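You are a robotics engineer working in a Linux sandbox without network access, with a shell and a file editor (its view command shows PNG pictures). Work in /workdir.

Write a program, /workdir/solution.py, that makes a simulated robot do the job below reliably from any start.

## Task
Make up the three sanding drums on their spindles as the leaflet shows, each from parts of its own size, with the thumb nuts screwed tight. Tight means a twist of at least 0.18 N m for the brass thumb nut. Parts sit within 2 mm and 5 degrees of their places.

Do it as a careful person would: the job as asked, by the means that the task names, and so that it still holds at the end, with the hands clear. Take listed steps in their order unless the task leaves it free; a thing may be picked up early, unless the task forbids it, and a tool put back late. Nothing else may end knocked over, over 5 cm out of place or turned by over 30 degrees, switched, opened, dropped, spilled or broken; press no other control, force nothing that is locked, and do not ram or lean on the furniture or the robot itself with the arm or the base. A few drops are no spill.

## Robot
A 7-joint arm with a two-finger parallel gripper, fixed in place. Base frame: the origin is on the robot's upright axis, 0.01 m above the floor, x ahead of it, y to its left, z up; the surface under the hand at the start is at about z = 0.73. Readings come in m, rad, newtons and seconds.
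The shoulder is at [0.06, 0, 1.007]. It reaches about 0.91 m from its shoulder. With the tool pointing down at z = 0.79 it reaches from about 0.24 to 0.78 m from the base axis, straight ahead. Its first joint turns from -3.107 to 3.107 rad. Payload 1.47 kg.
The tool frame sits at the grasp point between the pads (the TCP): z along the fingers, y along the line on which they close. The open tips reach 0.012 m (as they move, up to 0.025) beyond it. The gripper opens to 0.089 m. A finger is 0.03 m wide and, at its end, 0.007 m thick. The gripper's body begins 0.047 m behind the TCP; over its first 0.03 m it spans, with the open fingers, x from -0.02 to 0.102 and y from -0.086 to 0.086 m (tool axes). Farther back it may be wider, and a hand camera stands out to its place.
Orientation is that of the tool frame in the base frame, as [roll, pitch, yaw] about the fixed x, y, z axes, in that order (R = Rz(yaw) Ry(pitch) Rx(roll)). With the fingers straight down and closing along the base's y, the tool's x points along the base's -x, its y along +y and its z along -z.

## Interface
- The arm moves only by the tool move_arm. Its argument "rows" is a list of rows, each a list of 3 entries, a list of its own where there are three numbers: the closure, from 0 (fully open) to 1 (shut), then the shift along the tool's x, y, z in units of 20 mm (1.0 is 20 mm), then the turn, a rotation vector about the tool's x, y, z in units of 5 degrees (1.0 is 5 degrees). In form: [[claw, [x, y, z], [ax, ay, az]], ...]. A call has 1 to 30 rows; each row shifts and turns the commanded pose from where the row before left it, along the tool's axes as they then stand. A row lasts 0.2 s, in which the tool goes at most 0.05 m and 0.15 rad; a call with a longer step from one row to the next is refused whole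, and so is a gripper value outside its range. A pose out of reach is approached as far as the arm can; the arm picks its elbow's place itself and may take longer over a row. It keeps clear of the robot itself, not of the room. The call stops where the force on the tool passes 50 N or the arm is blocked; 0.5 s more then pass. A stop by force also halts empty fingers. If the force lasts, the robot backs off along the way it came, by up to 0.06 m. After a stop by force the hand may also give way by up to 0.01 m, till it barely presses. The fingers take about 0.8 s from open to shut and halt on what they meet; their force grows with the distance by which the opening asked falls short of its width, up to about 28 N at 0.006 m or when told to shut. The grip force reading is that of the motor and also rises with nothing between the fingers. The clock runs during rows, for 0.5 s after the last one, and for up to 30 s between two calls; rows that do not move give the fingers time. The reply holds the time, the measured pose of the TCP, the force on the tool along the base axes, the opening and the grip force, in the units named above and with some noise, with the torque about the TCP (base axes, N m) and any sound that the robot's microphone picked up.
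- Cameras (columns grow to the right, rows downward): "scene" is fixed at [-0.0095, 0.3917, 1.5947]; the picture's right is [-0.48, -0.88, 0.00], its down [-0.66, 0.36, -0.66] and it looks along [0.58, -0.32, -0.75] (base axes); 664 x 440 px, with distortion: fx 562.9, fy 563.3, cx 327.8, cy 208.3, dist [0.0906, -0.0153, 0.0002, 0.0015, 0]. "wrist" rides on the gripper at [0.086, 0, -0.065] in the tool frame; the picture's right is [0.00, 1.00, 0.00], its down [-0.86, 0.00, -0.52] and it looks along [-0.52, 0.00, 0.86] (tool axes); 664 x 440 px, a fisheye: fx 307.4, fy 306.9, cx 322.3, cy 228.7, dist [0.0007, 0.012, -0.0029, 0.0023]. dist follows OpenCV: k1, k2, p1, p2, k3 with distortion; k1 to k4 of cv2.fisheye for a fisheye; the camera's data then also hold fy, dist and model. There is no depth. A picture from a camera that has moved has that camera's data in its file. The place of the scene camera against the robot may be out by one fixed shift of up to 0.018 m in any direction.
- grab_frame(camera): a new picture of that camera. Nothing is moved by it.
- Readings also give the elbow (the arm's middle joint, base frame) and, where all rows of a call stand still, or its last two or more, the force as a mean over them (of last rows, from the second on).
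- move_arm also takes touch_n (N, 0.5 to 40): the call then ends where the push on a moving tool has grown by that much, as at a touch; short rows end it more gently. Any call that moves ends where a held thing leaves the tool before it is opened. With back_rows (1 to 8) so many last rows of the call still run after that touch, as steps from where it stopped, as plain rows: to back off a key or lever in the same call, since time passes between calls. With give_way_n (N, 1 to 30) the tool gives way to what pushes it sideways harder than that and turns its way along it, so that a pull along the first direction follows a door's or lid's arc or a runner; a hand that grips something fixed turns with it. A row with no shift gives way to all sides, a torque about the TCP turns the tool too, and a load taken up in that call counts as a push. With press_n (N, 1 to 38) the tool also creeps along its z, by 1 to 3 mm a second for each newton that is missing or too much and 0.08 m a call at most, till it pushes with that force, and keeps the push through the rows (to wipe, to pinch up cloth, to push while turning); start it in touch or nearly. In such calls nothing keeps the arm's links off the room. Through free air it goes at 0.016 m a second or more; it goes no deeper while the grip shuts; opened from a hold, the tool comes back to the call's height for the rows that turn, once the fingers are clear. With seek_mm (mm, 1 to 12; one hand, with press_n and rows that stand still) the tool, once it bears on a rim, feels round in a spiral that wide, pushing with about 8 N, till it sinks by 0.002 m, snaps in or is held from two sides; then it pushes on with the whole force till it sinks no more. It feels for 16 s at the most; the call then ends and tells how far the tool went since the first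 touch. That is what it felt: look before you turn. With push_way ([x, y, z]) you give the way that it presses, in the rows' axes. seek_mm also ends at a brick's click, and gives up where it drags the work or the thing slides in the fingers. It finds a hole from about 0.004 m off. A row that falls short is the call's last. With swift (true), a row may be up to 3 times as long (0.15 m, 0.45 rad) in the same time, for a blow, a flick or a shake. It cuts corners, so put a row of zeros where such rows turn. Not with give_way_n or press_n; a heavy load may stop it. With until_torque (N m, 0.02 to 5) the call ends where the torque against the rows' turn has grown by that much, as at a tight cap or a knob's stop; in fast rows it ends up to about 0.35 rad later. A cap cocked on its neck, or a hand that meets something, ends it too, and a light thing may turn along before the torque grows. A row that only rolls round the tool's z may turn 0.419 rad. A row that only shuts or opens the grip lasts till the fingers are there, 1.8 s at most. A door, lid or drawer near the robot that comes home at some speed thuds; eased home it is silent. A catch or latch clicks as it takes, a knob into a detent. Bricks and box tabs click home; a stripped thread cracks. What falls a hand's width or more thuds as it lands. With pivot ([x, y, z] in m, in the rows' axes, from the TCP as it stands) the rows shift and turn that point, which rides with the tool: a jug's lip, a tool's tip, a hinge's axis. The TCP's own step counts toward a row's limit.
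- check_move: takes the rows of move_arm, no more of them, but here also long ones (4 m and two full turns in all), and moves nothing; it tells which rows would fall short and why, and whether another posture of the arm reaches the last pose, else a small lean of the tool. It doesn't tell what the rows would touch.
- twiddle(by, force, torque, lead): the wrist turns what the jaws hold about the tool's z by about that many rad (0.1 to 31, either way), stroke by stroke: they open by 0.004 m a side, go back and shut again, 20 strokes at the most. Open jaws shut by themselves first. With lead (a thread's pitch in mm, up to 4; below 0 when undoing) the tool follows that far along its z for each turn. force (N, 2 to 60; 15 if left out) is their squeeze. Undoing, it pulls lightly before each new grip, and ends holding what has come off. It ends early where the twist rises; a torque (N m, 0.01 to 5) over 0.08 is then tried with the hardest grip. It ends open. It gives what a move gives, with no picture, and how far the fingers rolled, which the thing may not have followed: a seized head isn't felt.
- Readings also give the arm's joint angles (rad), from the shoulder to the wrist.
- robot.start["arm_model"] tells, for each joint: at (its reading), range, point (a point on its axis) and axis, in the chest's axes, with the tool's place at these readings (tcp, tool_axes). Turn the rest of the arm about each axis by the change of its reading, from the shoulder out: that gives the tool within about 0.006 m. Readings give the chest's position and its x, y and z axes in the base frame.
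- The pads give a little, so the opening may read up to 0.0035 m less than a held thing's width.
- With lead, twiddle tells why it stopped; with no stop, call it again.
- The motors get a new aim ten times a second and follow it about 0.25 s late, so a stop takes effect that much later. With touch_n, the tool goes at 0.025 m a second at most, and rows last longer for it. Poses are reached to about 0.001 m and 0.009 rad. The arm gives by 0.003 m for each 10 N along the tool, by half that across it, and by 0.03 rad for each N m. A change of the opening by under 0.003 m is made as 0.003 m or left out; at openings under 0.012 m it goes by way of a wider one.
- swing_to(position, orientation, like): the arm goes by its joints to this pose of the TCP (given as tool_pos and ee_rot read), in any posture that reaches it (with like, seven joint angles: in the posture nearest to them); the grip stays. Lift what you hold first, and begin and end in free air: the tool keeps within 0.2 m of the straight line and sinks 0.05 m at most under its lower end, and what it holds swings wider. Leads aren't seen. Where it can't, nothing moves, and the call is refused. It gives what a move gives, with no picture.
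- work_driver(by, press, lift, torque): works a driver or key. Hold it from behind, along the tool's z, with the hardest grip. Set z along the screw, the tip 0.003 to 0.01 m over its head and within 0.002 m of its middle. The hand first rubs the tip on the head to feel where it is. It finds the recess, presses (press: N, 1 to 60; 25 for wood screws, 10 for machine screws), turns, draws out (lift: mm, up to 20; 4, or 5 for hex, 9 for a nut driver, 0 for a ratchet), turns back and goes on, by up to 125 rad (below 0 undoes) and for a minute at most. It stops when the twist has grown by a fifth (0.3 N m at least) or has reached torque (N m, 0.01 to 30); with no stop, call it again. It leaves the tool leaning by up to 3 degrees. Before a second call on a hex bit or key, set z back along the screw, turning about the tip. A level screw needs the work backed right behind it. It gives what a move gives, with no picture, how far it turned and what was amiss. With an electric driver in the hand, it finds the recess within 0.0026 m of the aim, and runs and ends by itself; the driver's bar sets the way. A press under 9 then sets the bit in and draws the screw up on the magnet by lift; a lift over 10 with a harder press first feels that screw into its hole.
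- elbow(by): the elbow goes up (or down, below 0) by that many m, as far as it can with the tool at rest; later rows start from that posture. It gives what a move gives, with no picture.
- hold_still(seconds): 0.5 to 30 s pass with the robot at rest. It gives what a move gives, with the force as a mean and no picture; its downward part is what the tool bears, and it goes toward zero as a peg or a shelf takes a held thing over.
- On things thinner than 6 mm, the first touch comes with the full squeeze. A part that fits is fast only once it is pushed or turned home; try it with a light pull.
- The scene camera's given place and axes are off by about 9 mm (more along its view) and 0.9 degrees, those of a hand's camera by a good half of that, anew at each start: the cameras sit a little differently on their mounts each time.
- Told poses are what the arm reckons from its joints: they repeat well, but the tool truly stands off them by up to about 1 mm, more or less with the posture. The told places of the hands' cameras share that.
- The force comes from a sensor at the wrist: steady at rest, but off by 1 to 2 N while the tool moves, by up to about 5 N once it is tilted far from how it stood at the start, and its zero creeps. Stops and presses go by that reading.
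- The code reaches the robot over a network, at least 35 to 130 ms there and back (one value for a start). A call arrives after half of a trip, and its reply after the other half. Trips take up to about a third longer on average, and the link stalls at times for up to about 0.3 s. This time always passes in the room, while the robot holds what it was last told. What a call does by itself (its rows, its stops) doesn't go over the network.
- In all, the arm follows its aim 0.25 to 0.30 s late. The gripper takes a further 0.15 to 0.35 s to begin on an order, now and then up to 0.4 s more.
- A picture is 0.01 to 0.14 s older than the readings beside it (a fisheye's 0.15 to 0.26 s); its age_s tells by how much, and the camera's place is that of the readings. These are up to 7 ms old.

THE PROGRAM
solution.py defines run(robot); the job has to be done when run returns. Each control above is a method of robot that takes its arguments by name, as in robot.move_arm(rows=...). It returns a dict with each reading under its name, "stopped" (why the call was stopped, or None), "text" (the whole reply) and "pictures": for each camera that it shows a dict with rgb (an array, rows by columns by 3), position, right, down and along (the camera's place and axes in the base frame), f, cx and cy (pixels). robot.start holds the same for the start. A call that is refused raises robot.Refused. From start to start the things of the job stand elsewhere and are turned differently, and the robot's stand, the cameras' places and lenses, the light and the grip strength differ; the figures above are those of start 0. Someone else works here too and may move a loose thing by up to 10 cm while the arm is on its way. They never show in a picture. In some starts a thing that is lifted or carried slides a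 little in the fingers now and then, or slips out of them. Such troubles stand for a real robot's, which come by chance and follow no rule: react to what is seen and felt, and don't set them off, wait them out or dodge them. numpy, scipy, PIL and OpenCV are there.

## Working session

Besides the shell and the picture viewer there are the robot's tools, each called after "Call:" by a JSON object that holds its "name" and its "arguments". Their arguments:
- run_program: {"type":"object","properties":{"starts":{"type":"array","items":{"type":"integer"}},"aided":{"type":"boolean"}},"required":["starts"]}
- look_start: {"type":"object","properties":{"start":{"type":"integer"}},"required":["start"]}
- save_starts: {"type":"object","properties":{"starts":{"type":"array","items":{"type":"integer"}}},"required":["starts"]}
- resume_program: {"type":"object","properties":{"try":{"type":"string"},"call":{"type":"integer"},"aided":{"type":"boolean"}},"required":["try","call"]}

Start 0 reads:
t: 0.0
tool_pos: [0.412, -0.2115, 1.0432]
ee_rot: [-3.142, 0.0, 3.14]
force: [0.0, 0.0, 0.0]
moment: [0.0, 0.0, 0.0]
opening: 0.0888
gripper_force: 0.1
joint angles: [-0.702, -0.236, 0.143, 2.066, 0.035, 1.309, 2.571]
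elbow: [0.051, 0.0171, 1.3041]
chest position: [-0.0001, -0.0, 1.007]
chest axes: [[1.0, 0.0, 0.0], [0.0, 1.0, 0.0], [0.0, 0.0, 1.0]]
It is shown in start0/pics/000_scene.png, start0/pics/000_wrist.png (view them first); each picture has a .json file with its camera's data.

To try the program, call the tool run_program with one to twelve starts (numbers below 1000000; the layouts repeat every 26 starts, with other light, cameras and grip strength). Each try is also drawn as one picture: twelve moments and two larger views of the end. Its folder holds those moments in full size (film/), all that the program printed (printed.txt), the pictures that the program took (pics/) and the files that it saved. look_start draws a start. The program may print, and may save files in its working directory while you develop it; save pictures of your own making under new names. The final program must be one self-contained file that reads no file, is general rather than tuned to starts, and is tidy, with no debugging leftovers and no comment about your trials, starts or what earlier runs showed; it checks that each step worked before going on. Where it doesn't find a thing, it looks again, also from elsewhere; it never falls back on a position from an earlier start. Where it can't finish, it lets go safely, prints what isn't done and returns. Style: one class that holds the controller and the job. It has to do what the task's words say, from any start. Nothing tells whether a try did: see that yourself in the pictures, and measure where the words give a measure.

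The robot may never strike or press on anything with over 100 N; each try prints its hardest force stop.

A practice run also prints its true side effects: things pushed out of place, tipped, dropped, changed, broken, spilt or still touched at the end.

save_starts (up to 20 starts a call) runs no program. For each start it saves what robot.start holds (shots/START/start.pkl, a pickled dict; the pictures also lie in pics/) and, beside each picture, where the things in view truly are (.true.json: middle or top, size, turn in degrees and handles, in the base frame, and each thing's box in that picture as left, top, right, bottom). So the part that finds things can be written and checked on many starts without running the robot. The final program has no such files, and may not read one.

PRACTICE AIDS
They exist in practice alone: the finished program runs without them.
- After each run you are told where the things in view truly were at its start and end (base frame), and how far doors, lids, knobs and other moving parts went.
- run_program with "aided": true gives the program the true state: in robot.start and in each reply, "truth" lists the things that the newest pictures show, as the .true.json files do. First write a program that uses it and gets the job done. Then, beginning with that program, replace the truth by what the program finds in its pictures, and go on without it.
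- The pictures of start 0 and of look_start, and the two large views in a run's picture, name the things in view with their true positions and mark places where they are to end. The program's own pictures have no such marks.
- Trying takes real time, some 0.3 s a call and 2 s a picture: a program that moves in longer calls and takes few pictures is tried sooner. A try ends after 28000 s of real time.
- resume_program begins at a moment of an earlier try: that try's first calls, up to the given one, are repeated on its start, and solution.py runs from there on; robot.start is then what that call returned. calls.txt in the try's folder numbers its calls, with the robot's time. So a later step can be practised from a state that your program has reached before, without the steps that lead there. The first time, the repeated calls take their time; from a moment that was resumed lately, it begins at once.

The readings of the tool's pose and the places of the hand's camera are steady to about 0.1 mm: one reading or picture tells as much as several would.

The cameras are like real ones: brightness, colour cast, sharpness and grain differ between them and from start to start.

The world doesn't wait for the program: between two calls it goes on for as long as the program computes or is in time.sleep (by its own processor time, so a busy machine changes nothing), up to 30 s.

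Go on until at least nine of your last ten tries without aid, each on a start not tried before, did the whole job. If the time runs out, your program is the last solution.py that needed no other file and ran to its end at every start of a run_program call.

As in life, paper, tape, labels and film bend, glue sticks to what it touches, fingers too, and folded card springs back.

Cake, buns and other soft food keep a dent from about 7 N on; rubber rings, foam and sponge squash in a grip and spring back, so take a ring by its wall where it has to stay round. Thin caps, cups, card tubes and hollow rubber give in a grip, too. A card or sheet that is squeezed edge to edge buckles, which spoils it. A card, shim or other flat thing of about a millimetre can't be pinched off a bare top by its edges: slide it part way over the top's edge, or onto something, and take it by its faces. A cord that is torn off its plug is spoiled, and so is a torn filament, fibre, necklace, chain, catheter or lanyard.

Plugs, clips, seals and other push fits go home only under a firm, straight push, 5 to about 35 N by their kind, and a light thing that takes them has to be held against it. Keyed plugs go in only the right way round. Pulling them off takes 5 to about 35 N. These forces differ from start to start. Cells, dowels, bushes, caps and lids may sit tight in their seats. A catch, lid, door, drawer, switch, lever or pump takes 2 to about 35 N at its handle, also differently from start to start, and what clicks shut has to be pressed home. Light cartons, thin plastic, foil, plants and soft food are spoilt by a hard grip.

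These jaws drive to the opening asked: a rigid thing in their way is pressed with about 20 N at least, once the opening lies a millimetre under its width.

```bash
cd /workdir; ls -laR . | head -50; cat start0/pics/*.json; nproc; free -g; python3 -c "import cv2, scipy, numpy; print(cv2.__version__, scipy.__version__, numpy.__version__)"
```

```text
.:
total 16
drwxr-xr-x  4 agent agent 4096 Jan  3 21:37 .
drwxr-xr-x 22 root  root  4096 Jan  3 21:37 ..
drwxr-xr-x  2 agent agent 4096 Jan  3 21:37 pics
drwxr-xr-x  3 agent agent 4096 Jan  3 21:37 start0

./pics:
total 8
drwxr-xr-x 2 agent agent 4096 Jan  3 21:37 .
drwxr-xr-x 4 agent agent 4096 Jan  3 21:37 ..

./start0:
total 12
drwxr-xr-x 3 agent agent 4096 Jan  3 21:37 .
drwxr-xr-x 4 agent agent 4096 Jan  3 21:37 ..
drwxr-xr-x 2 agent agent 4096 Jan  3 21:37 pics

./start0/pics:
total 812
drwxr-xr-x 2 agent agent   4096 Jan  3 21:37 .
drwxr-xr-x 3 agent agent   4096 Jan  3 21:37 ..
-rw-r--r-- 1 agent agent    277 Jan  1  1970 000_scene.json
-rw-r--r-- 1 agent agent 414476 Jan  1  1970 000_scene.png
-rw-r--r-- 1 agent agent    272 Jan  1  1970 000_wrist.json
-rw-r--r-- 1 agent agent 395294 Jan  1  1970 000_wrist.png
{"position": [-0.0095, 0.3917, 1.5947], "right": [-0.4811, -0.8767, 0.0], "down": [-0.6593, 0.3618, -0.6591], "along": [0.5778, -0.3171, -0.752], "f": 562.9, "cx": 327.8, "cy": 208.3, "fy": 563.3, "dist": [0.0906, -0.0153, 0.0002, 0.0015, 0], "model": "radial", "age_s": 0.101}{"position": [0.3249, -0.2116, 1.1087], "right": [0.0015, 1.0, -0.002], "down": [0.8569, -0.0002, 0.5156], "along": [0.5156, -0.0024, -0.8569], "f": 307.4, "cx": 322.3, "cy": 228.7, "fy": 306.9, "dist": [0.0007, 0.012, -0.0029, 0.0023], "model": "fisheye", "age_s": 0.172}2
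               total        used        free      shared  buff/cache   available
Mem:               3           0           3           0           0           3
Swap:              0           0           0
4.12.0 1.16.1 2.3.5
```

View /workdir/start0/pics/000_scene.png

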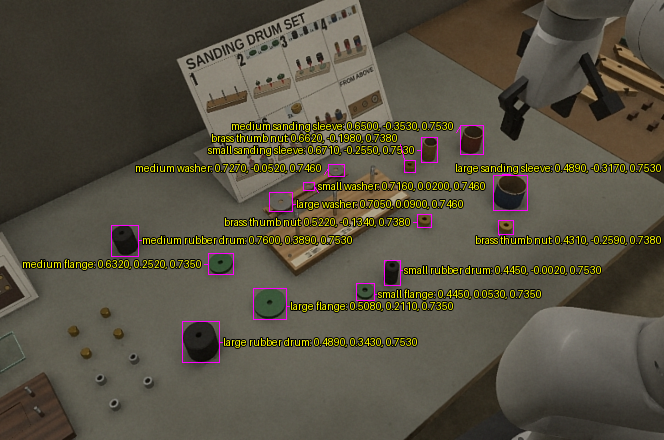

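View /workdir/start0/pics/000_wrist.png

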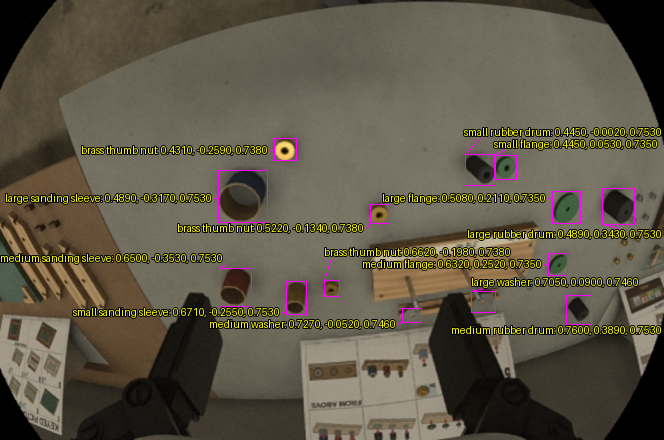

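Call:
{"name": "save_starts", "arguments": {"starts": [0,1,2,3,4,5,6,7,8,9,10,11,12,13,14,15,16,17,18,19]}}

```text
shots/0: start.pkl, pics/000_scene.true.json, pics/000_wrist.true.json
shots/1: start.pkl, pics/000_scene.true.json, pics/000_wrist.true.json
shots/2: start.pkl, pics/000_scene.true.json, pics/000_wrist.true.json
shots/3: start.pkl, pics/000_scene.true.json, pics/000_wrist.true.json
shots/4: start.pkl, pics/000_scene.true.json, pics/000_wrist.true.json
shots/5: start.pkl, pics/000_scene.true.json, pics/000_wrist.true.json
shots/6: start.pkl, pics/000_scene.true.json, pics/000_wrist.true.json
shots/7: start.pkl, pics/000_scene.true.json, pics/000_wrist.true.json
shots/8: start.pkl, pics/000_scene.true.json, pics/000_wrist.true.json
shots/9: start.pkl, pics/000_scene.true.json, pics/000_wrist.true.json
shots/10: start.pkl, pics/000_scene.true.json, pics/000_wrist.true.json
shots/11: start.pkl, pics/000_scene.true.json, pics/000_wrist.true.json
shots/12: start.pkl, pics/000_scene.true.json, pics/000_wrist.true.json
shots/13: start.pkl, pics/000_scene.true.json, pics/000_wrist.true.json
shots/14: start.pkl, pics/000_scene.true.json, pics/000_wrist.true.json
shots/15: start.pkl, pics/000_scene.true.json, pics/000_wrist.true.json
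shots/16: start.pkl, pics/000_scene.true.json, pics/000_wrist.true.json
shots/17: start.pkl, pics/000_scene.true.json, pics/000_wrist.true.json
shots/18: start.pkl, pics/000_scene.true.json, pics/000_wrist.true.json
shots/19: start.pkl, pics/000_scene.true.json, pics/000_wrist.true.json
```

Call:
{"name": "save_starts", "arguments": {"starts": [20,21,22,23,24,25]}}

```text
shots/20: start.pkl, pics/000_scene.true.json, pics/000_wrist.true.json
shots/21: start.pkl, pics/000_scene.true.json, pics/000_wrist.true.json
shots/22: start.pkl, pics/000_scene.true.json, pics/000_wrist.true.json
shots/23: start.pkl, pics/000_scene.true.json, pics/000_wrist.true.json
shots/24: start.pkl, pics/000_scene.true.json, pics/000_wrist.true.json
shots/25: start.pkl, pics/000_scene.true.json, pics/000_wrist.true.json
```

```bash
cd /workdir; ls -R shots/0; cat shots/0/pics/000_scene.true.json; echo; python3 -c "
import pickle
d=pickle.load(open('shots/0/start.pkl','rb'))
for k,v in d.items():
    if k=='pictures':
        for c,p in v.items():
            print(c,{a:(b if a!='rgb' else b.shape) for a,b in p.items()})
    else: print(k,repr(v))
"
```

```text
shots/0:
pics
start.pkl

shots/0/pics:
000_scene.json
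000_scene.png
000_scene.true.json
000_wrist.json
000_wrist.png
000_wrist.true.json
{"time_s": 0.0, "things": [{"name": "small flange", "centre": [0.445, 0.053, 0.735], "size": [0.031, 0.03, 0.009], "yaw": 80.0, "tilt": 0, "foot_top_z": [0.73, 0.739], "box": [356, 283, 374, 300]}, {"name": "small rubber drum", "centre": [0.445, -0.002, 0.753], "size": [0.025, 0.025, 0.046], "yaw": 58.0, "tilt": 0, "foot_top_z": [0.73, 0.776], "box": [384, 260, 400, 285]}, {"name": "small sanding sleeve", "centre": [0.671, -0.255, 0.753], "size": [0.03, 0.03, 0.045], "yaw": -175.0, "tilt": 0, "foot_top_z": [0.73, 0.775], "box": [421, 137, 437, 162]}, {"name": "small washer", "centre": [0.716, 0.02, 0.746], "size": [0.021, 0.02, 0.003], "yaw": -81.0, "tilt": 0, "foot_top_z": [0.744, 0.747], "box": [303, 182, 314, 190]}, {"name": "medium flange", "centre": [0.632, 0.252, 0.735], "size": [0.044, 0.042, 0.009], "yaw": -137.0, "tilt": 0, "foot_top_z": [0.73, 0.739], "box": [208, 253, 233, 274]}, {"name": "medium rubber drum", "centre": [0.76, 0.389, 0.753], "size": [0.038, 0.038, 0.046], "yaw": -112.0, "tilt": 0, "foot_top_z": [0.73, 0.776], "box": [111, 225, 138, 256]}, {"name": "medium sanding sleeve", "centre": [0.65, -0.353, 0.753], "size": [0.042, 0.042, 0.045], "yaw": 12.0, "tilt": 0, "foot_top_z": [0.73, 0.775], "box": [460, 125, 483, 154]}, {"name": "medium washer", "centre": [0.727, -0.052, 0.746], "size": [0.034, 0.032, 0.003], "yaw": -78.0, "tilt": 0, "foot_top_z": [0.744, 0.747], "box": [328, 164, 344, 176]}, {"name": "large flange", "centre": [0.508, 0.211, 0.735], "size": [0.057, 0.054, 0.009], "yaw": 65.0, "tilt": 0, "foot_top_z": [0.73, 0.739], "box": [253, 288, 286, 319]}, {"name": "large rubber drum", "centre": [0.489, 0.343, 0.753], "size": [0.051, 0.051, 0.046], "yaw": -56.0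, "tilt": 0, "foot_top_z": [0.73, 0.776], "box": [182, 321, 219, 362]}, {"name": "large sanding sleeve", "centre": [0.489, -0.317, 0.753], "size": [0.055, 0.055, 0.045], "yaw": 1.0, "tilt": 0, "foot_top_z": [0.73, 0.775], "box": [493, 175, 527, 210]}, {"name": "large washer", "centre": [0.705, 0.09, 0.746], "size": [0.047, 0.044, 0.003], "yaw": -81.0, "tilt": 0, "foot_top_z": [0.744, 0.747], "box": [269, 192, 292, 211]}, {"name": "brass thumb nut", "centre": [0.662, -0.198, 0.738], "size": [0.026, 0.026, 0.015], "yaw": -167.0, "tilt": 0, "foot_top_z": [0.73, 0.745], "box": [404, 160, 415, 172]}, {"name": "brass thumb nut", "centre": [0.431, -0.259, 0.738], "size": [0.026, 0.026, 0.015], "yaw": -136.0, "tilt": 0, "foot_top_z": [0.73, 0.745], "box": [498, 220, 513, 234]}, {"name": "brass thumb nut", "centre": [0.522, -0.134, 0.738], "size": [0.026, 0.026, 0.015], "yaw": -25.0, "tilt": 0, "foot_top_z": [0.73, 0.745], "box": [417, 214, 431, 227]}]}
stopped None
text 't: 0.0\ntool_pos: [0.412, -0.2115, 1.0432]\nee_rot: [-3.142, 0.0, 3.14]\nforce: [0.0, 0.0, 0.0]\nmoment: [0.0, 0.0, 0.0]\nopening: 0.0888\ngripper_force: 0.1\njoint angles: [-0.702, -0.236, 0.143, 2.066, 0.035, 1.309, 2.571]\nelbow: [0.051, 0.0171, 1.3041]\nchest position: [-0.0001, -0.0, 1.007]\nchest axes: [[1.0, 0.0, 0.0], [0.0, 1.0, 0.0], [0.0, 0.0, 1.0]]'
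t 0.0
tool_pos [0.412, -0.2115, 1.0432]
ee_rot [-3.142, 0.0, 3.14]
force [0.0, 0.0, 0.0]
moment [0.0, 0.0, 0.0]
opening 0.0888
gripper_force 0.1
joint angles [-0.702, -0.236, 0.143, 2.066, 0.035, 1.309, 2.571]
elbow [0.051, 0.0171, 1.3041]
chest position [-0.0001, -0.0, 1.007]
chest axes [[1.0, 0.0, 0.0], [0.0, 1.0, 0.0], [0.0, 0.0, 1.0]]
scene {'position': array([-0.0095,  0.3917,  1.5947]), 'right': array([-0.4811, -0.8767,  0.    ]), 'down': array([-0.6593,  0.3618, -0.6591]), 'along': array([ 0.5778, -0.3171, -0.752 ]), 'f': 562.9, 'cx': 327.8, 'cy': 208.3, 'fy': 563.3, 'dist': array([ 0.0906, -0.0153,  0.0002,  0.0015,  0.    ]), 'model': 'radial', 'age_s': 0.101, 'rgb': (440, 664, 3)}
wrist {'position': array([ 0.3249, -0.2116,  1.1087]), 'right': array([ 0.0015,  1.    , -0.002 ]), 'down': array([ 8.569e-01, -2.000e-04,  5.156e-01]), 'along': array([ 0.5156, -0.0024, -0.8569]), 'f': 307.4, 'cx': 322.3, 'cy': 228.7, 'fy': 306.9, 'dist': array([ 0.0007,  0.012 , -0.0029,  0.0023]), 'model': 'fisheye', 'age_s': 0.172, 'rgb': (440, 664, 3)}
arm_model {'at': [-0.7011, -0.23475, 0.14242, 2.06577, 0.03421, 1.30882, 2.57122], 'range': [[-3.05433, 3.05433], [-2.02458, 2.05949], [-3.05433, 3.05433], [-0.05236, 3.15905], [-3.05433, 3.05433], [-1.65806, 3.10669], [-3.05433, 3.05433]], 'point': [[0.06, 0.0, 0.0], [0.06, 0.0, 0.0], [0.0079, 0.044, 0.285], [0.0513, 0.0171, 0.2971], [0.3479, -0.1705, 0.2831], [0.3479, -0.1705, 0.2831], [0.4118, -0.2116, 0.186]], 'axis': [[0.0, 0.0, 1.0], [0.645, 0.7641, 0.0], [-0.1778, 0.1501, 0.9726], [0.5331, 0.8454, -0.033], [0.8124, -0.5224, -0.2593], [0.5408, 0.8411, 0.0], [-0.0003, 0.0001, -1.0]], 'slides': [False, False, False, False, False, False, False], 'tcp': [0.4117, -0.2115, 0.0362], 'tool_axes': [[-1.0, 0.001, 0.0003], [0.001, 1.0,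 0.0001], [-0.0003, 0.0001, -1.0]]}
```

```bash
cd /workdir; mkdir -p v; python3 -c "
import cv2
im=cv2.imread('shots/0/pics/000_scene.png')
c=im[0:300,160:460]
cv2.imwrite('v/a.png',cv2.resize(c,None,fx=4,fy=4,interpolation=cv2.INTER_CUBIC))
"
```

```text
(no output)
```

View /workdir/v/a.png

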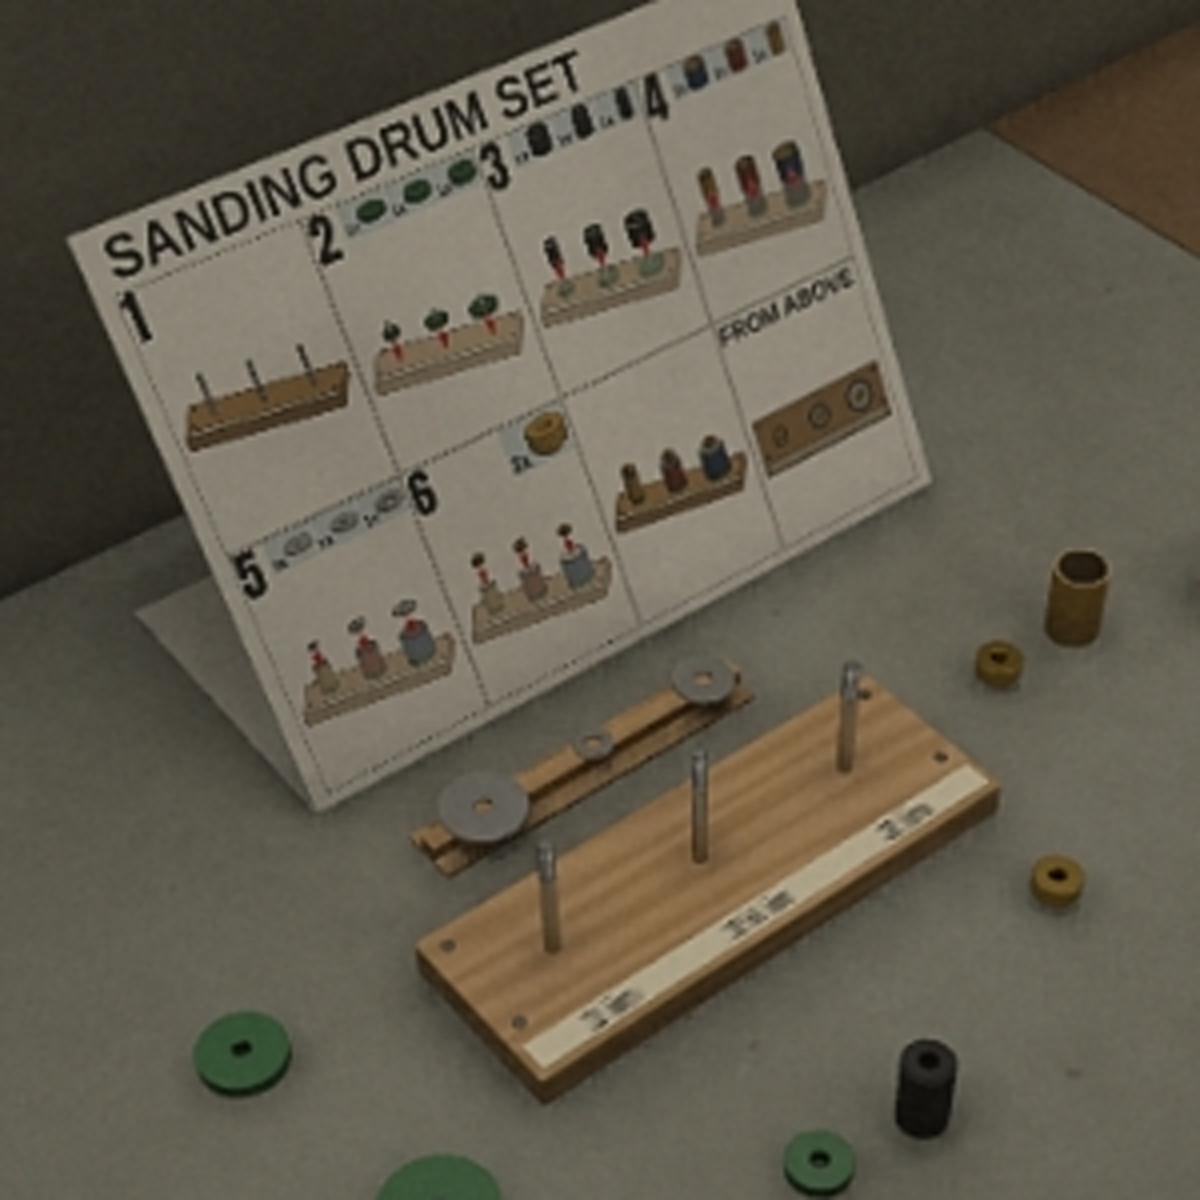

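```bash
cd /workdir; python3 -c "
import cv2,numpy as np
for k in range(0,26,9):
    ims=[cv2.imread(f'shots/{i}/pics/000_scene.png') if i<26 else np.zeros((440,664,3),np.uint8) for i in range(k,k+9)]
    for j,im in enumerate(ims): cv2.putText(im,str(k+j),(10,30),0,1,(0,255,255),2)
    cv2.imwrite(f'v/m{k}.png',np.vstack([np.hstack(ims[r*3:r*3+3]) for r in range(3)]))
"
```

```text
(no output)
```

View /workdir/v/m0.png

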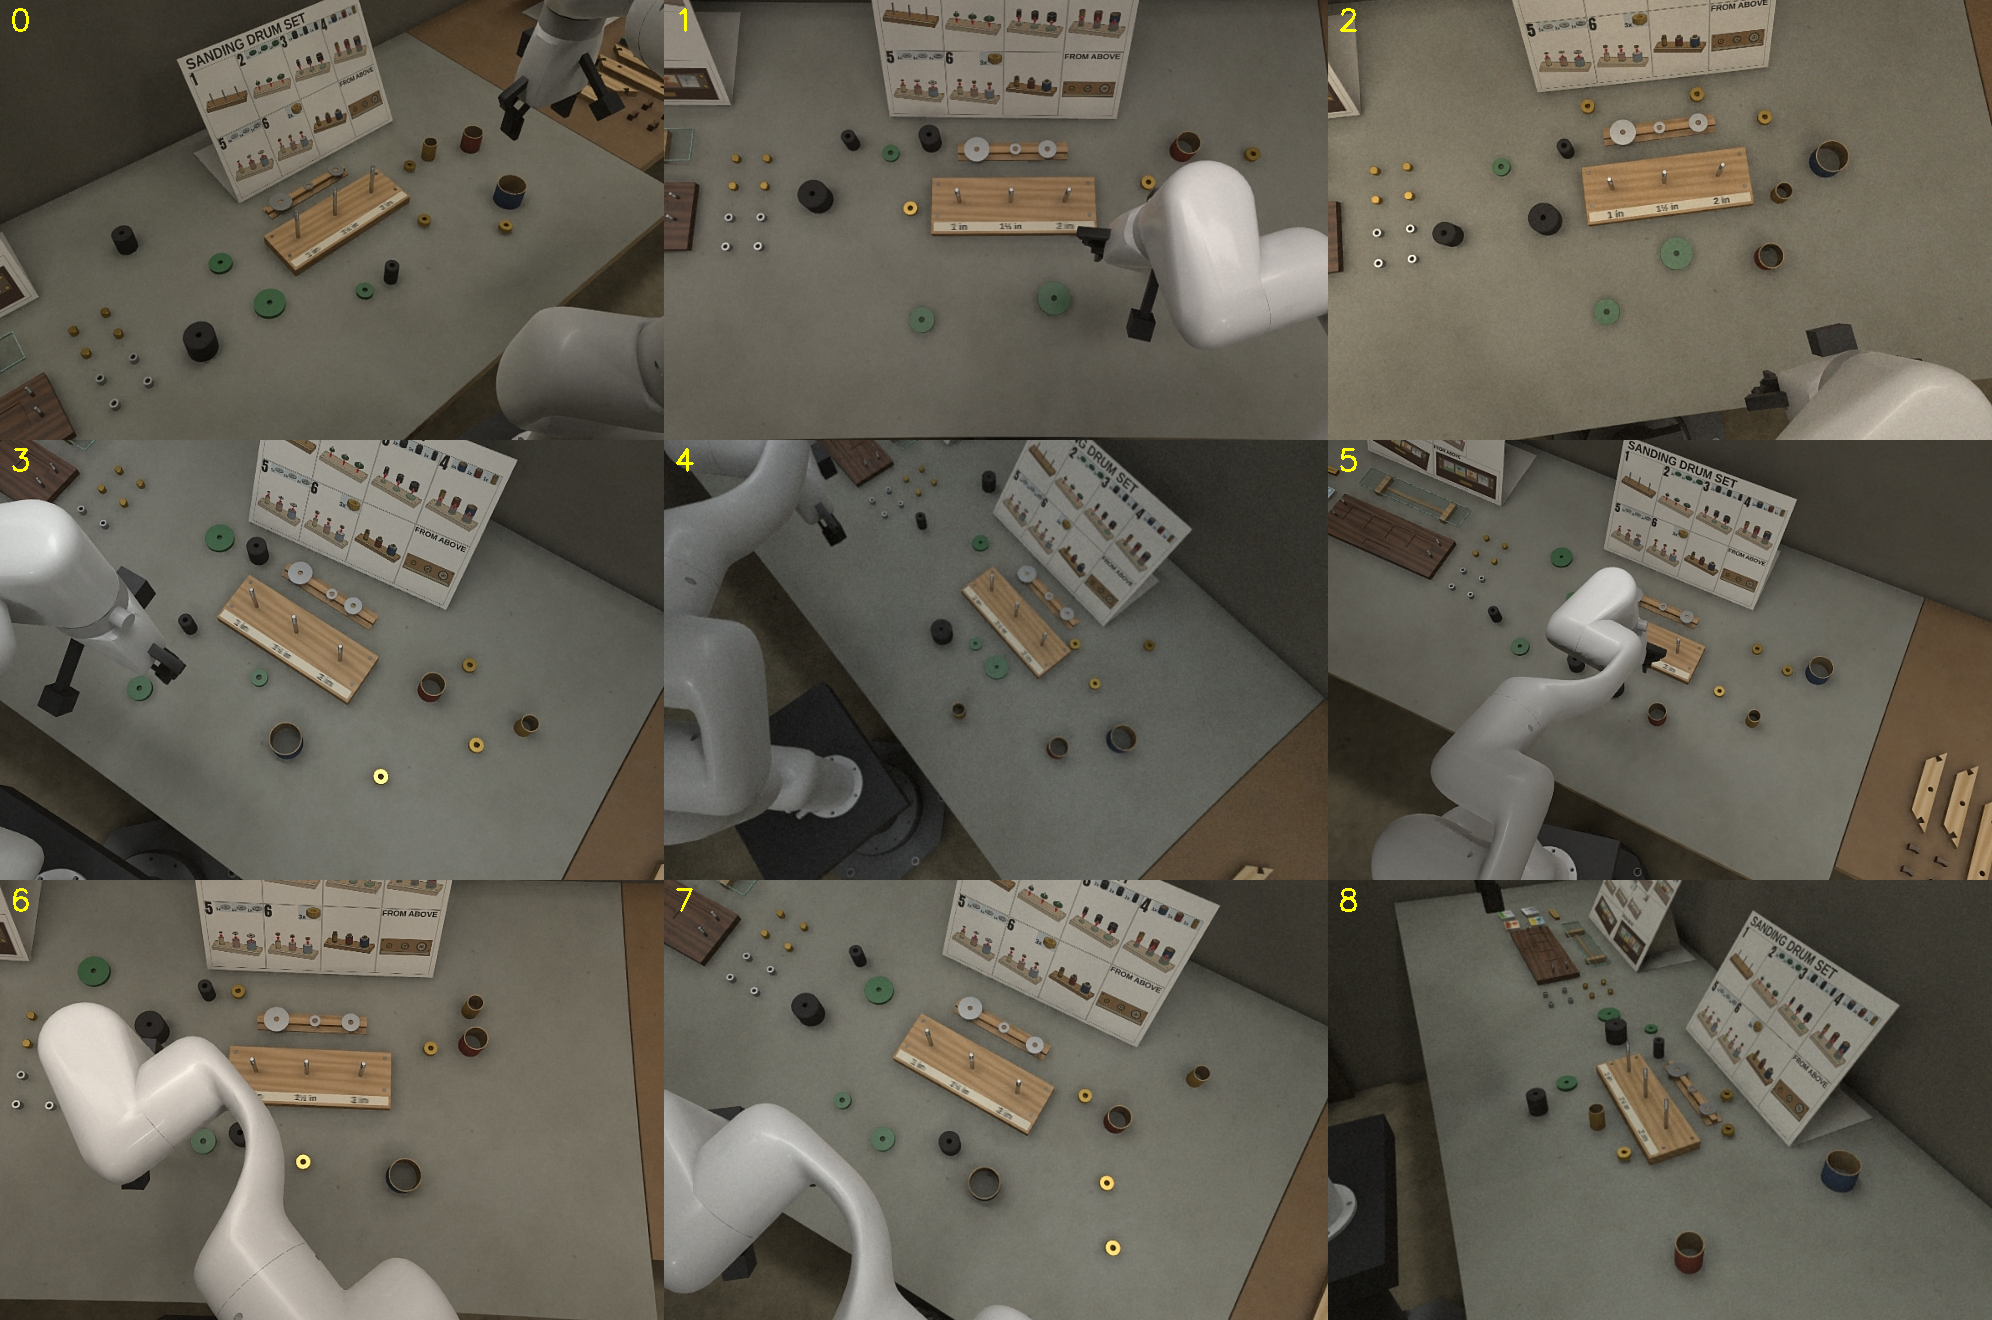

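View /workdir/v/m9.png

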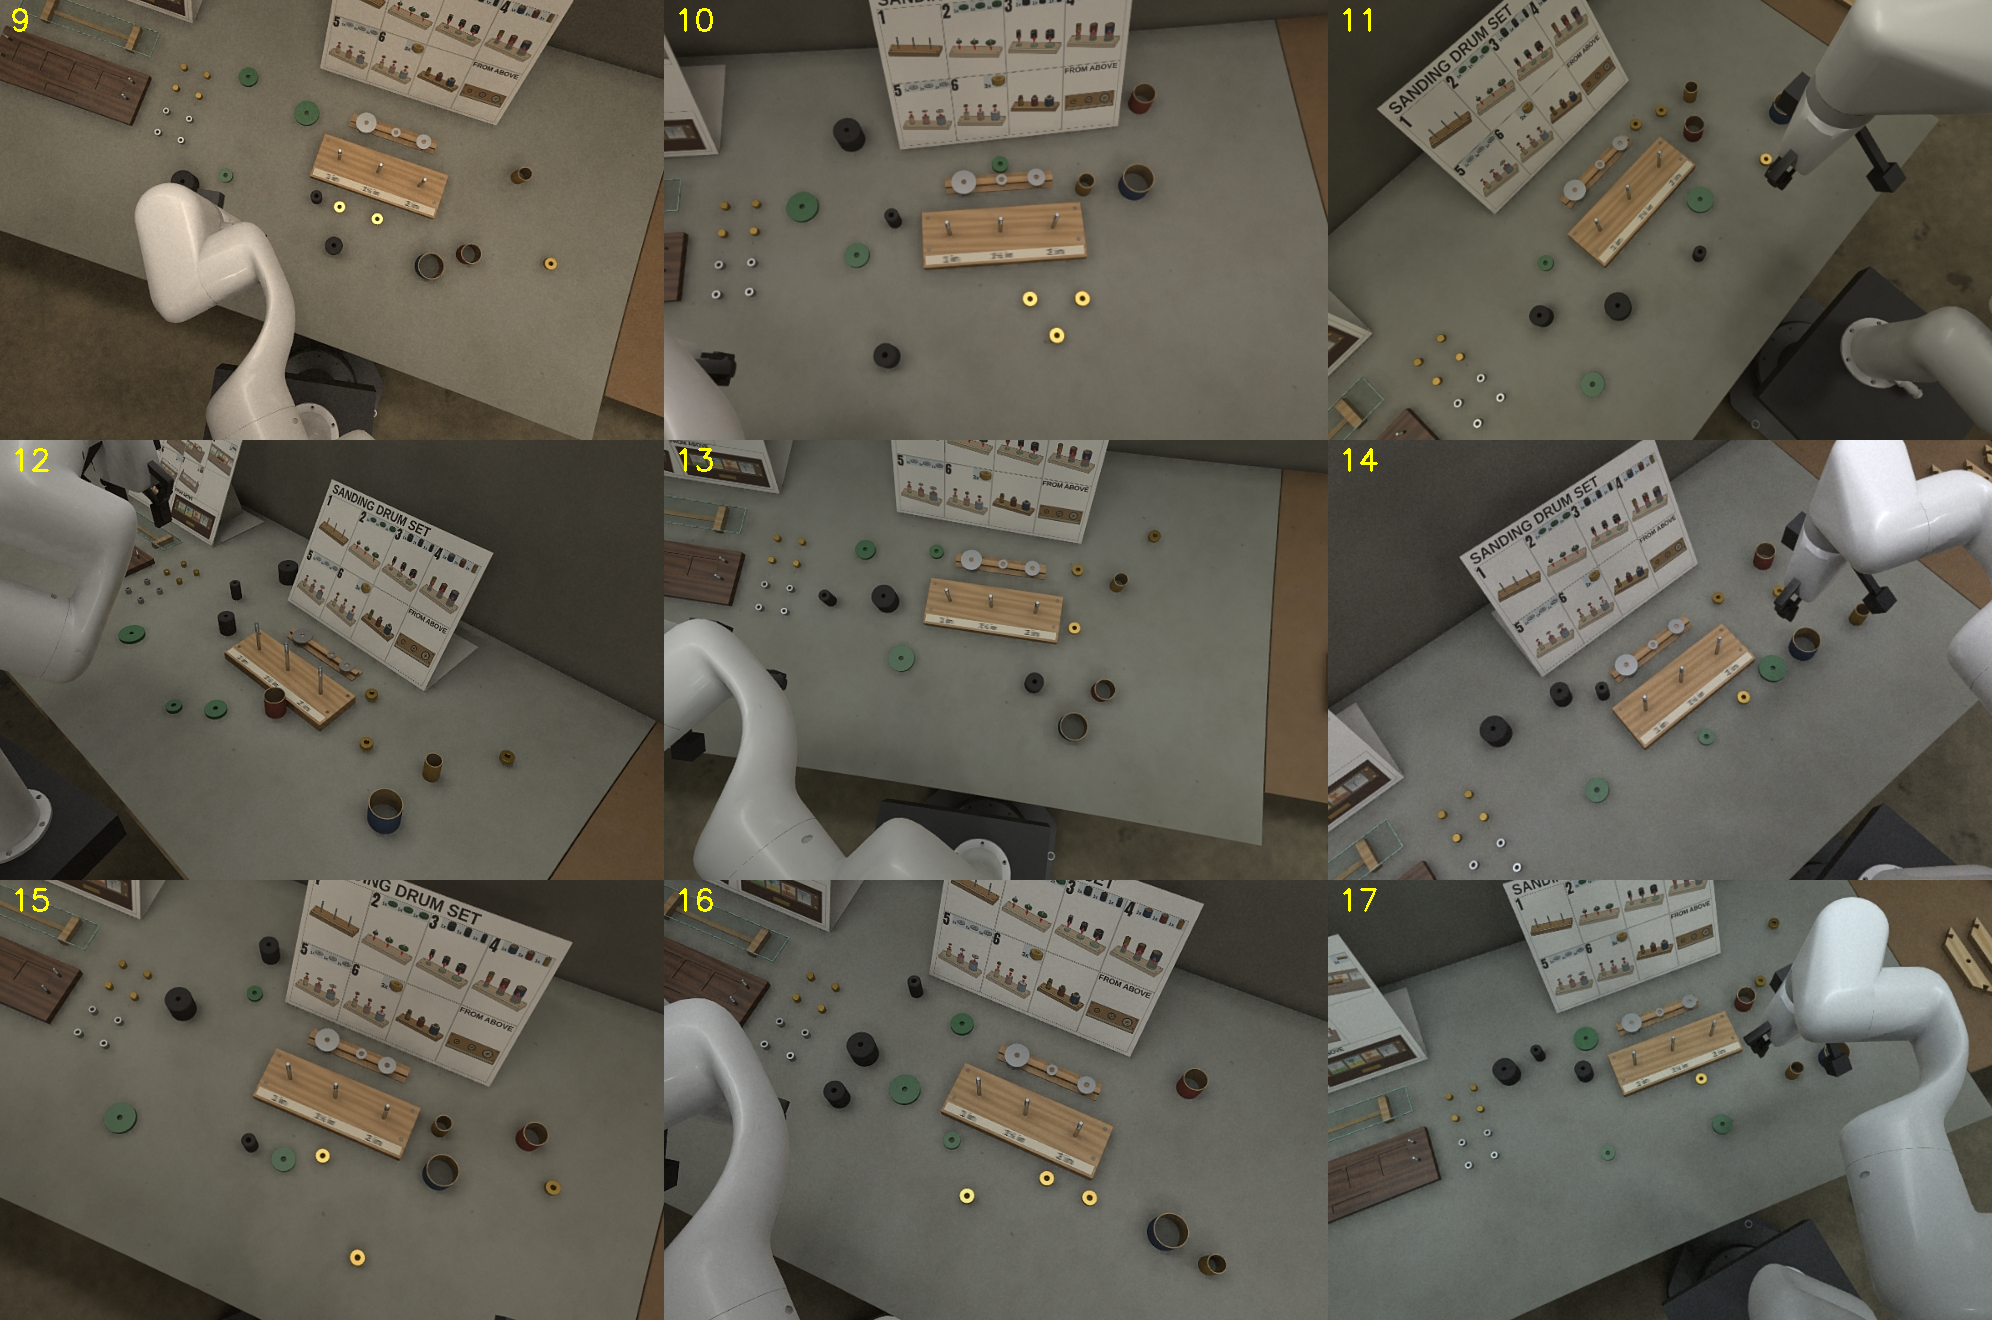

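View /workdir/v/m18.png

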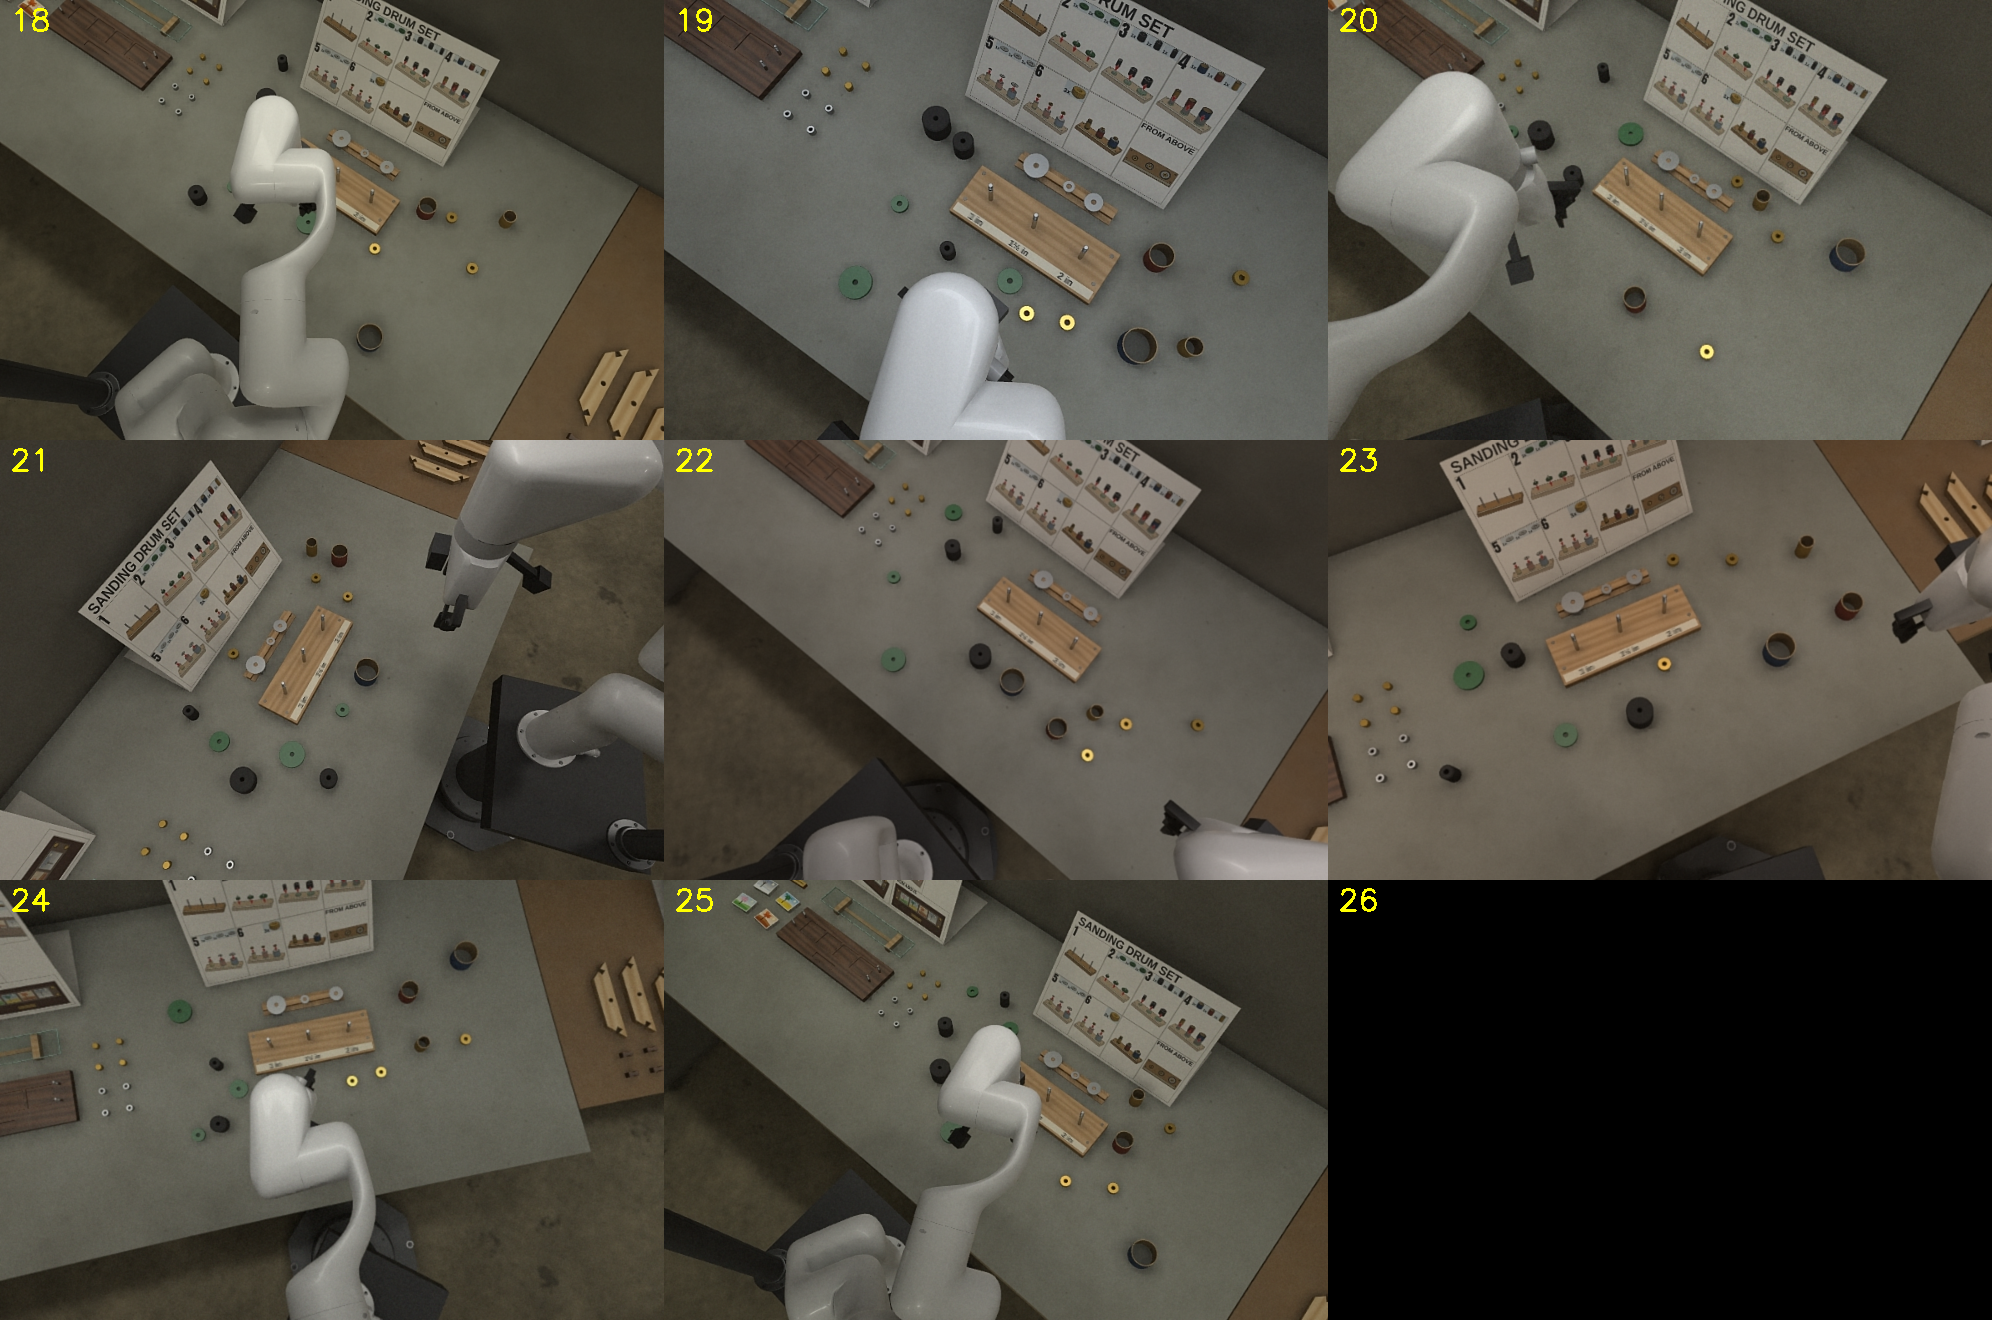

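```bash
cd /workdir; python3 -c "
import json,pickle,numpy as np
np.set_printoptions(precision=3,suppress=True,linewidth=200)
for i in range(26):
    d=pickle.load(open(f'shots/{i}/start.pkl','rb'))
    T={}
    for c in ('scene','wrist'):
        for t in json.load(open(f'shots/{i}/pics/000_{c}.true.json'))['things']:
            T[(t['name'],tuple(t['centre']))]=t
    P=np.array([k[1] for k in T]); r=np.hypot(P[:,0]-0.06,P[:,1])
    sw=[t for t in T.values() if t['name']=='small washer']
    w=d['pictures']['wrist']
    print(i,len(T),'tool',d['tool_pos'],d['ee_rot'],'chest',d['chest position'],'z0',min(t['foot_top_z'][0] for t in T.values()),'x',P[:,0].min(),P[:,0].max(),'y',P[:,1].min(),P[:,1].max(),'r %.3f %.3f'%(r.min(),r.max()),list(T)[r.argmax()][0], sw and (sw[0]['centre'],sw[0]['yaw']), w['f'],w['model'])
"

```

```text
0 15 tool [0.412, -0.2115, 1.0432] [-3.142, 0.0, 3.14] chest [-0.0001, -0.0, 1.007] z0 0.73 x 0.431 0.76 y -0.353 0.389 r 0.385 0.801 medium rubber drum ([0.716, 0.02, 0.746], -81.0) 307.4 fisheye
1 15 tool [0.4901, 0.0241, 1.0334] [3.141, 0.0, -3.142] chest [-0.0001, 0.0001, 1.0069] z0 0.744 x 0.365 0.78 y -0.194 0.544 r 0.402 0.779 small rubber drum ([0.698, 0.22, 0.759], -77.0) 307.4 fisheye
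2 15 tool [0.2545, -0.2828, 1.0899] [3.141, 0.0, -3.141] chest [-0.0001, 0.0001, 1.0071] z0 0.731 x 0.374 0.736 y -0.482 0.182 r 0.318 0.715 brass thumb nut ([0.668, -0.209, 0.747], -92.0) 307.4 fisheye
3 15 tool [0.4304, -0.0164, 1.1] [3.14, 0.0, 3.14] chest [0.0001, 0.0001, 1.0071] z0 0.742 x 0.417 0.751 y -0.513 0.241 r 0.371 0.818 small sanding sleeve ([0.744, -0.103, 0.758], -94.0) 307.4 fisheye
4 15 tool [0.3563, 0.2957, 1.1188] [-3.141, 0.0, 3.142] chest [-0.0, 0.0001, 1.007] z0 0.744 x 0.366 0.817 y -0.311 0.413 r 0.309 0.841 medium rubber drum ([0.713, 0.05, 0.76], -89.0) 307.4 fisheye
5 15 tool [0.4563, -0.078, 1.0228] [3.142, 0.0, -3.141] chest [-0.0001, -0.0001, 1.0072] z0 0.731 x 0.447 0.817 y -0.5 0.291 r 0.415 0.779 large flange ([0.725, -0.106, 0.746], -103.0) 307.4 fisheye
6 16 tool [0.4536, 0.1637, 1.0444] [3.14, 0.0, 3.141] chest [-0.0002, 0.0001, 1.007] z0 0.748 x 0.406 0.76 y -0.305 0.429 r 0.364 0.801 large flange ([0.681, -0.02, 0.764], -90.0) 307.4 fisheye
7 15 tool [0.367, 0.0066, 1.1155] [3.14, 0.0, -3.14] chest [0.0002, 0.0001, 1.0072] z0 0.739 x 0.237 0.833 y -0.651 0.05 r 0.392 0.795 small sanding sleeve ([0.657, -0.312, 0.755], -127.0) 307.4 fisheye
8 16 tool [0.4512, 0.2764, 1.1075] [-3.142, 0.0, 3.14] chest [0.0, 0.0, 1.0071] z0 0.743 x 0.441 0.88 y -0.304 0.476 r 0.395 0.861 large sanding sleeve ([0.745, 0.031, 0.759], -88.0) 307.4 fisheye
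9 16 tool [0.4312, 0.1923, 1.0246] [-3.14, 0.004, -3.14] chest [0.0001, -0.0001, 1.007] z0 0.745 x 0.44 0.811 y -0.462 0.375 r 0.394 0.792 medium flange ([0.726, -0.101, 0.761], -101.0) 307.4 fisheye
10 16 tool [0.3348, 0.3198, 1.1222] [3.142, 0.002, 3.142] chest [0.0001, -0.0, 1.0072] z0 0.736 x 0.376 0.874 y -0.268 0.421 r 0.360 0.857 medium sanding sleeve ([0.7, -0.006, 0.751], -83.0) 307.4 fisheye
11 15 tool [0.392, -0.0142, 1.1291] [-3.14, 0.0, -3.14] chest [-0.0, -0.0001, 1.007] z0 0.743 x 0.401 0.723 y -0.27 0.417 r 0.377 0.669 large washer ([0.709, 0.103, 0.759], -88.0) 307.4 fisheye
12 15 tool [0.4545, 0.0035, 1.1281] [3.141, -0.002, 3.142] chest [-0.0002, -0.0001, 1.0069] z0 0.746 x 0.378 0.849 y -0.635 0.187 r 0.321 0.842 brass thumb nut ([0.661, -0.232, 0.761], -98.0) 307.4 fisheye
13 16 tool [0.3429, 0.3539, 1.1109] [3.142, -0.002, 3.141] chest [-0.0001, -0.0, 1.007] z0 0.744 x 0.363 0.801 y -0.279 0.492 r 0.338 0.792 brass thumb nut ([0.692, 0.04, 0.76], -91.0) 307.4 fisheye
14 15 tool [0.4685, -0.1793, 1.0764] [3.142, -0.001, 3.141] chest [0.0, -0.0001, 1.0069] z0 0.732 x 0.418 0.764 y -0.404 0.278 r 0.411 0.757 large rubber drum ([0.678, -0.062, 0.747], -96.0) 307.4 fisheye
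15 15 tool [0.2673, -0.2523, 1.0503] [-3.14, 0.0, 3.14] chest [-0.0002, -0.0001, 1.0071] z0 0.734 x 0.357 0.875 y -0.402 0.367 r 0.316 0.840 medium rubber drum ([0.713, -0.025, 0.749], -99.0) 307.4 fisheye
16 15 tool [0.4067, 0.1472, 1.1306] [-3.142, 0.0, -3.142] chest [0.0001, -0.0, 1.007] z0 0.746 x 0.416 0.799 y -0.505 0.17 r 0.387 0.793 medium sanding sleeve ([0.692, -0.196, 0.761], -102.0) 307.4 fisheye
17 15 tool [0.4537, -0.1583, 1.0671] [3.141, 0.002, -3.142] chest [-0.0, 0.0, 1.0069] z0 0.732 x 0.418 0.792 y -0.435 0.292 r 0.365 0.851 brass thumb nut ([0.715, -0.076, 0.747], -96.0) 307.4 fisheye
18 15 tool [0.41, 0.0542, 1.0921] [3.141, 0.002, 3.141] chest [0.0, -0.0, 1.0068] z0 0.737 x 0.351 0.769 y -0.289 0.4 r 0.357 0.805 small rubber drum ([0.697, 0.079, 0.753], -86.0) 307.4 fisheye
19 15 tool [0.378, 0.1021, 1.0788] [-3.142, 0.002, -3.14] chest [0.0001, -0.0, 1.0069] z0 0.746 x 0.345 0.781 y -0.143 0.436 r 0.446 0.735 brass thumb nut ([0.718, 0.177, 0.762], -84.0) 307.4 fisheye
20 15 tool [0.3373, -0.2128, 1.1141] [-3.14, -0.004, -3.138] chest [0.0001, -0.0001, 1.0068] z0 0.746 x 0.157 0.813 y -0.762 -0.147 r 0.406 0.854 small rubber drum ([0.502, -0.526, 0.761], -144.0) 307.4 fisheye
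21 15 tool [0.3875, -0.0621, 1.1285] [3.14, 0.002, 3.141] chest [0.0, 0.0001, 1.0072] z0 0.742 x 0.48 0.843 y -0.359 0.256 r 0.422 0.796 small rubber drum ([0.725, -0.069, 0.757], -103.0) 307.4 fisheye
22 15 tool [0.4482, -0.253, 1.121] [3.141, 0.0, -3.14] chest [0.0002, 0.0, 1.0069] z0 0.737 x 0.331 0.743 y -0.211 0.555 r 0.432 0.840 medium flange ([0.734, 0.194, 0.753], -82.0) 307.4 fisheye
23 15 tool [0.3969, -0.312, 1.0845] [3.142, 0.0, -3.141] chest [-0.0001, -0.0001, 1.007] z0 0.749 x 0.463 0.763 y -0.365 0.441 r 0.418 0.780 small flange ([0.737, 0.082, 0.765], -82.0) 307.4 fisheye
24 15 tool [0.3257, -0.3147, 1.0265] [-3.141, 0.0, -3.142] chest [-0.0001, -0.0001, 1.0069] z0 0.747 x 0.063 0.711 y -0.856 -0.195 r 0.435 0.861 large sanding sleeve ([0.452, -0.597, 0.762], -143.0) 307.4 fisheye
25 15 tool [0.3879, -0.0551, 1.1029] [3.142, 0.0, 3.141] chest [0.0, 0.0001, 1.007] z0 0.74 x 0.387 0.745 y -0.411 0.331 r 0.341 0.738 brass thumb nut ([0.698, -0.034, 0.756], -88.0) 307.4 fisheye
```

Call:
{"name": "look_start", "arguments": {"start": 1}}

```text
t: 0.0
tool_pos: [0.4901, 0.0241, 1.0334]
ee_rot: [3.141, 0.0, -3.142]
force: [0.0, 0.0, 0.0]
moment: [0.0, 0.0, 0.0]
opening: 0.0887
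gripper_force: 0.0
joint angles: [1.553, -0.637, -1.168, 1.99, -0.585, 1.457, -2.597]
elbow: [0.105, -0.159, 1.2548]
chest position: [-0.0001, 0.0001, 1.0069]
chest axes: [[1.0, -0.0001, 0.0], [0.0001, 1.0, 0.0], [0.0, 0.0, 1.0]]
pictures: runs/003_start1/pics/000_scene.png, runs/003_start1/pics/000_wrist.png
```

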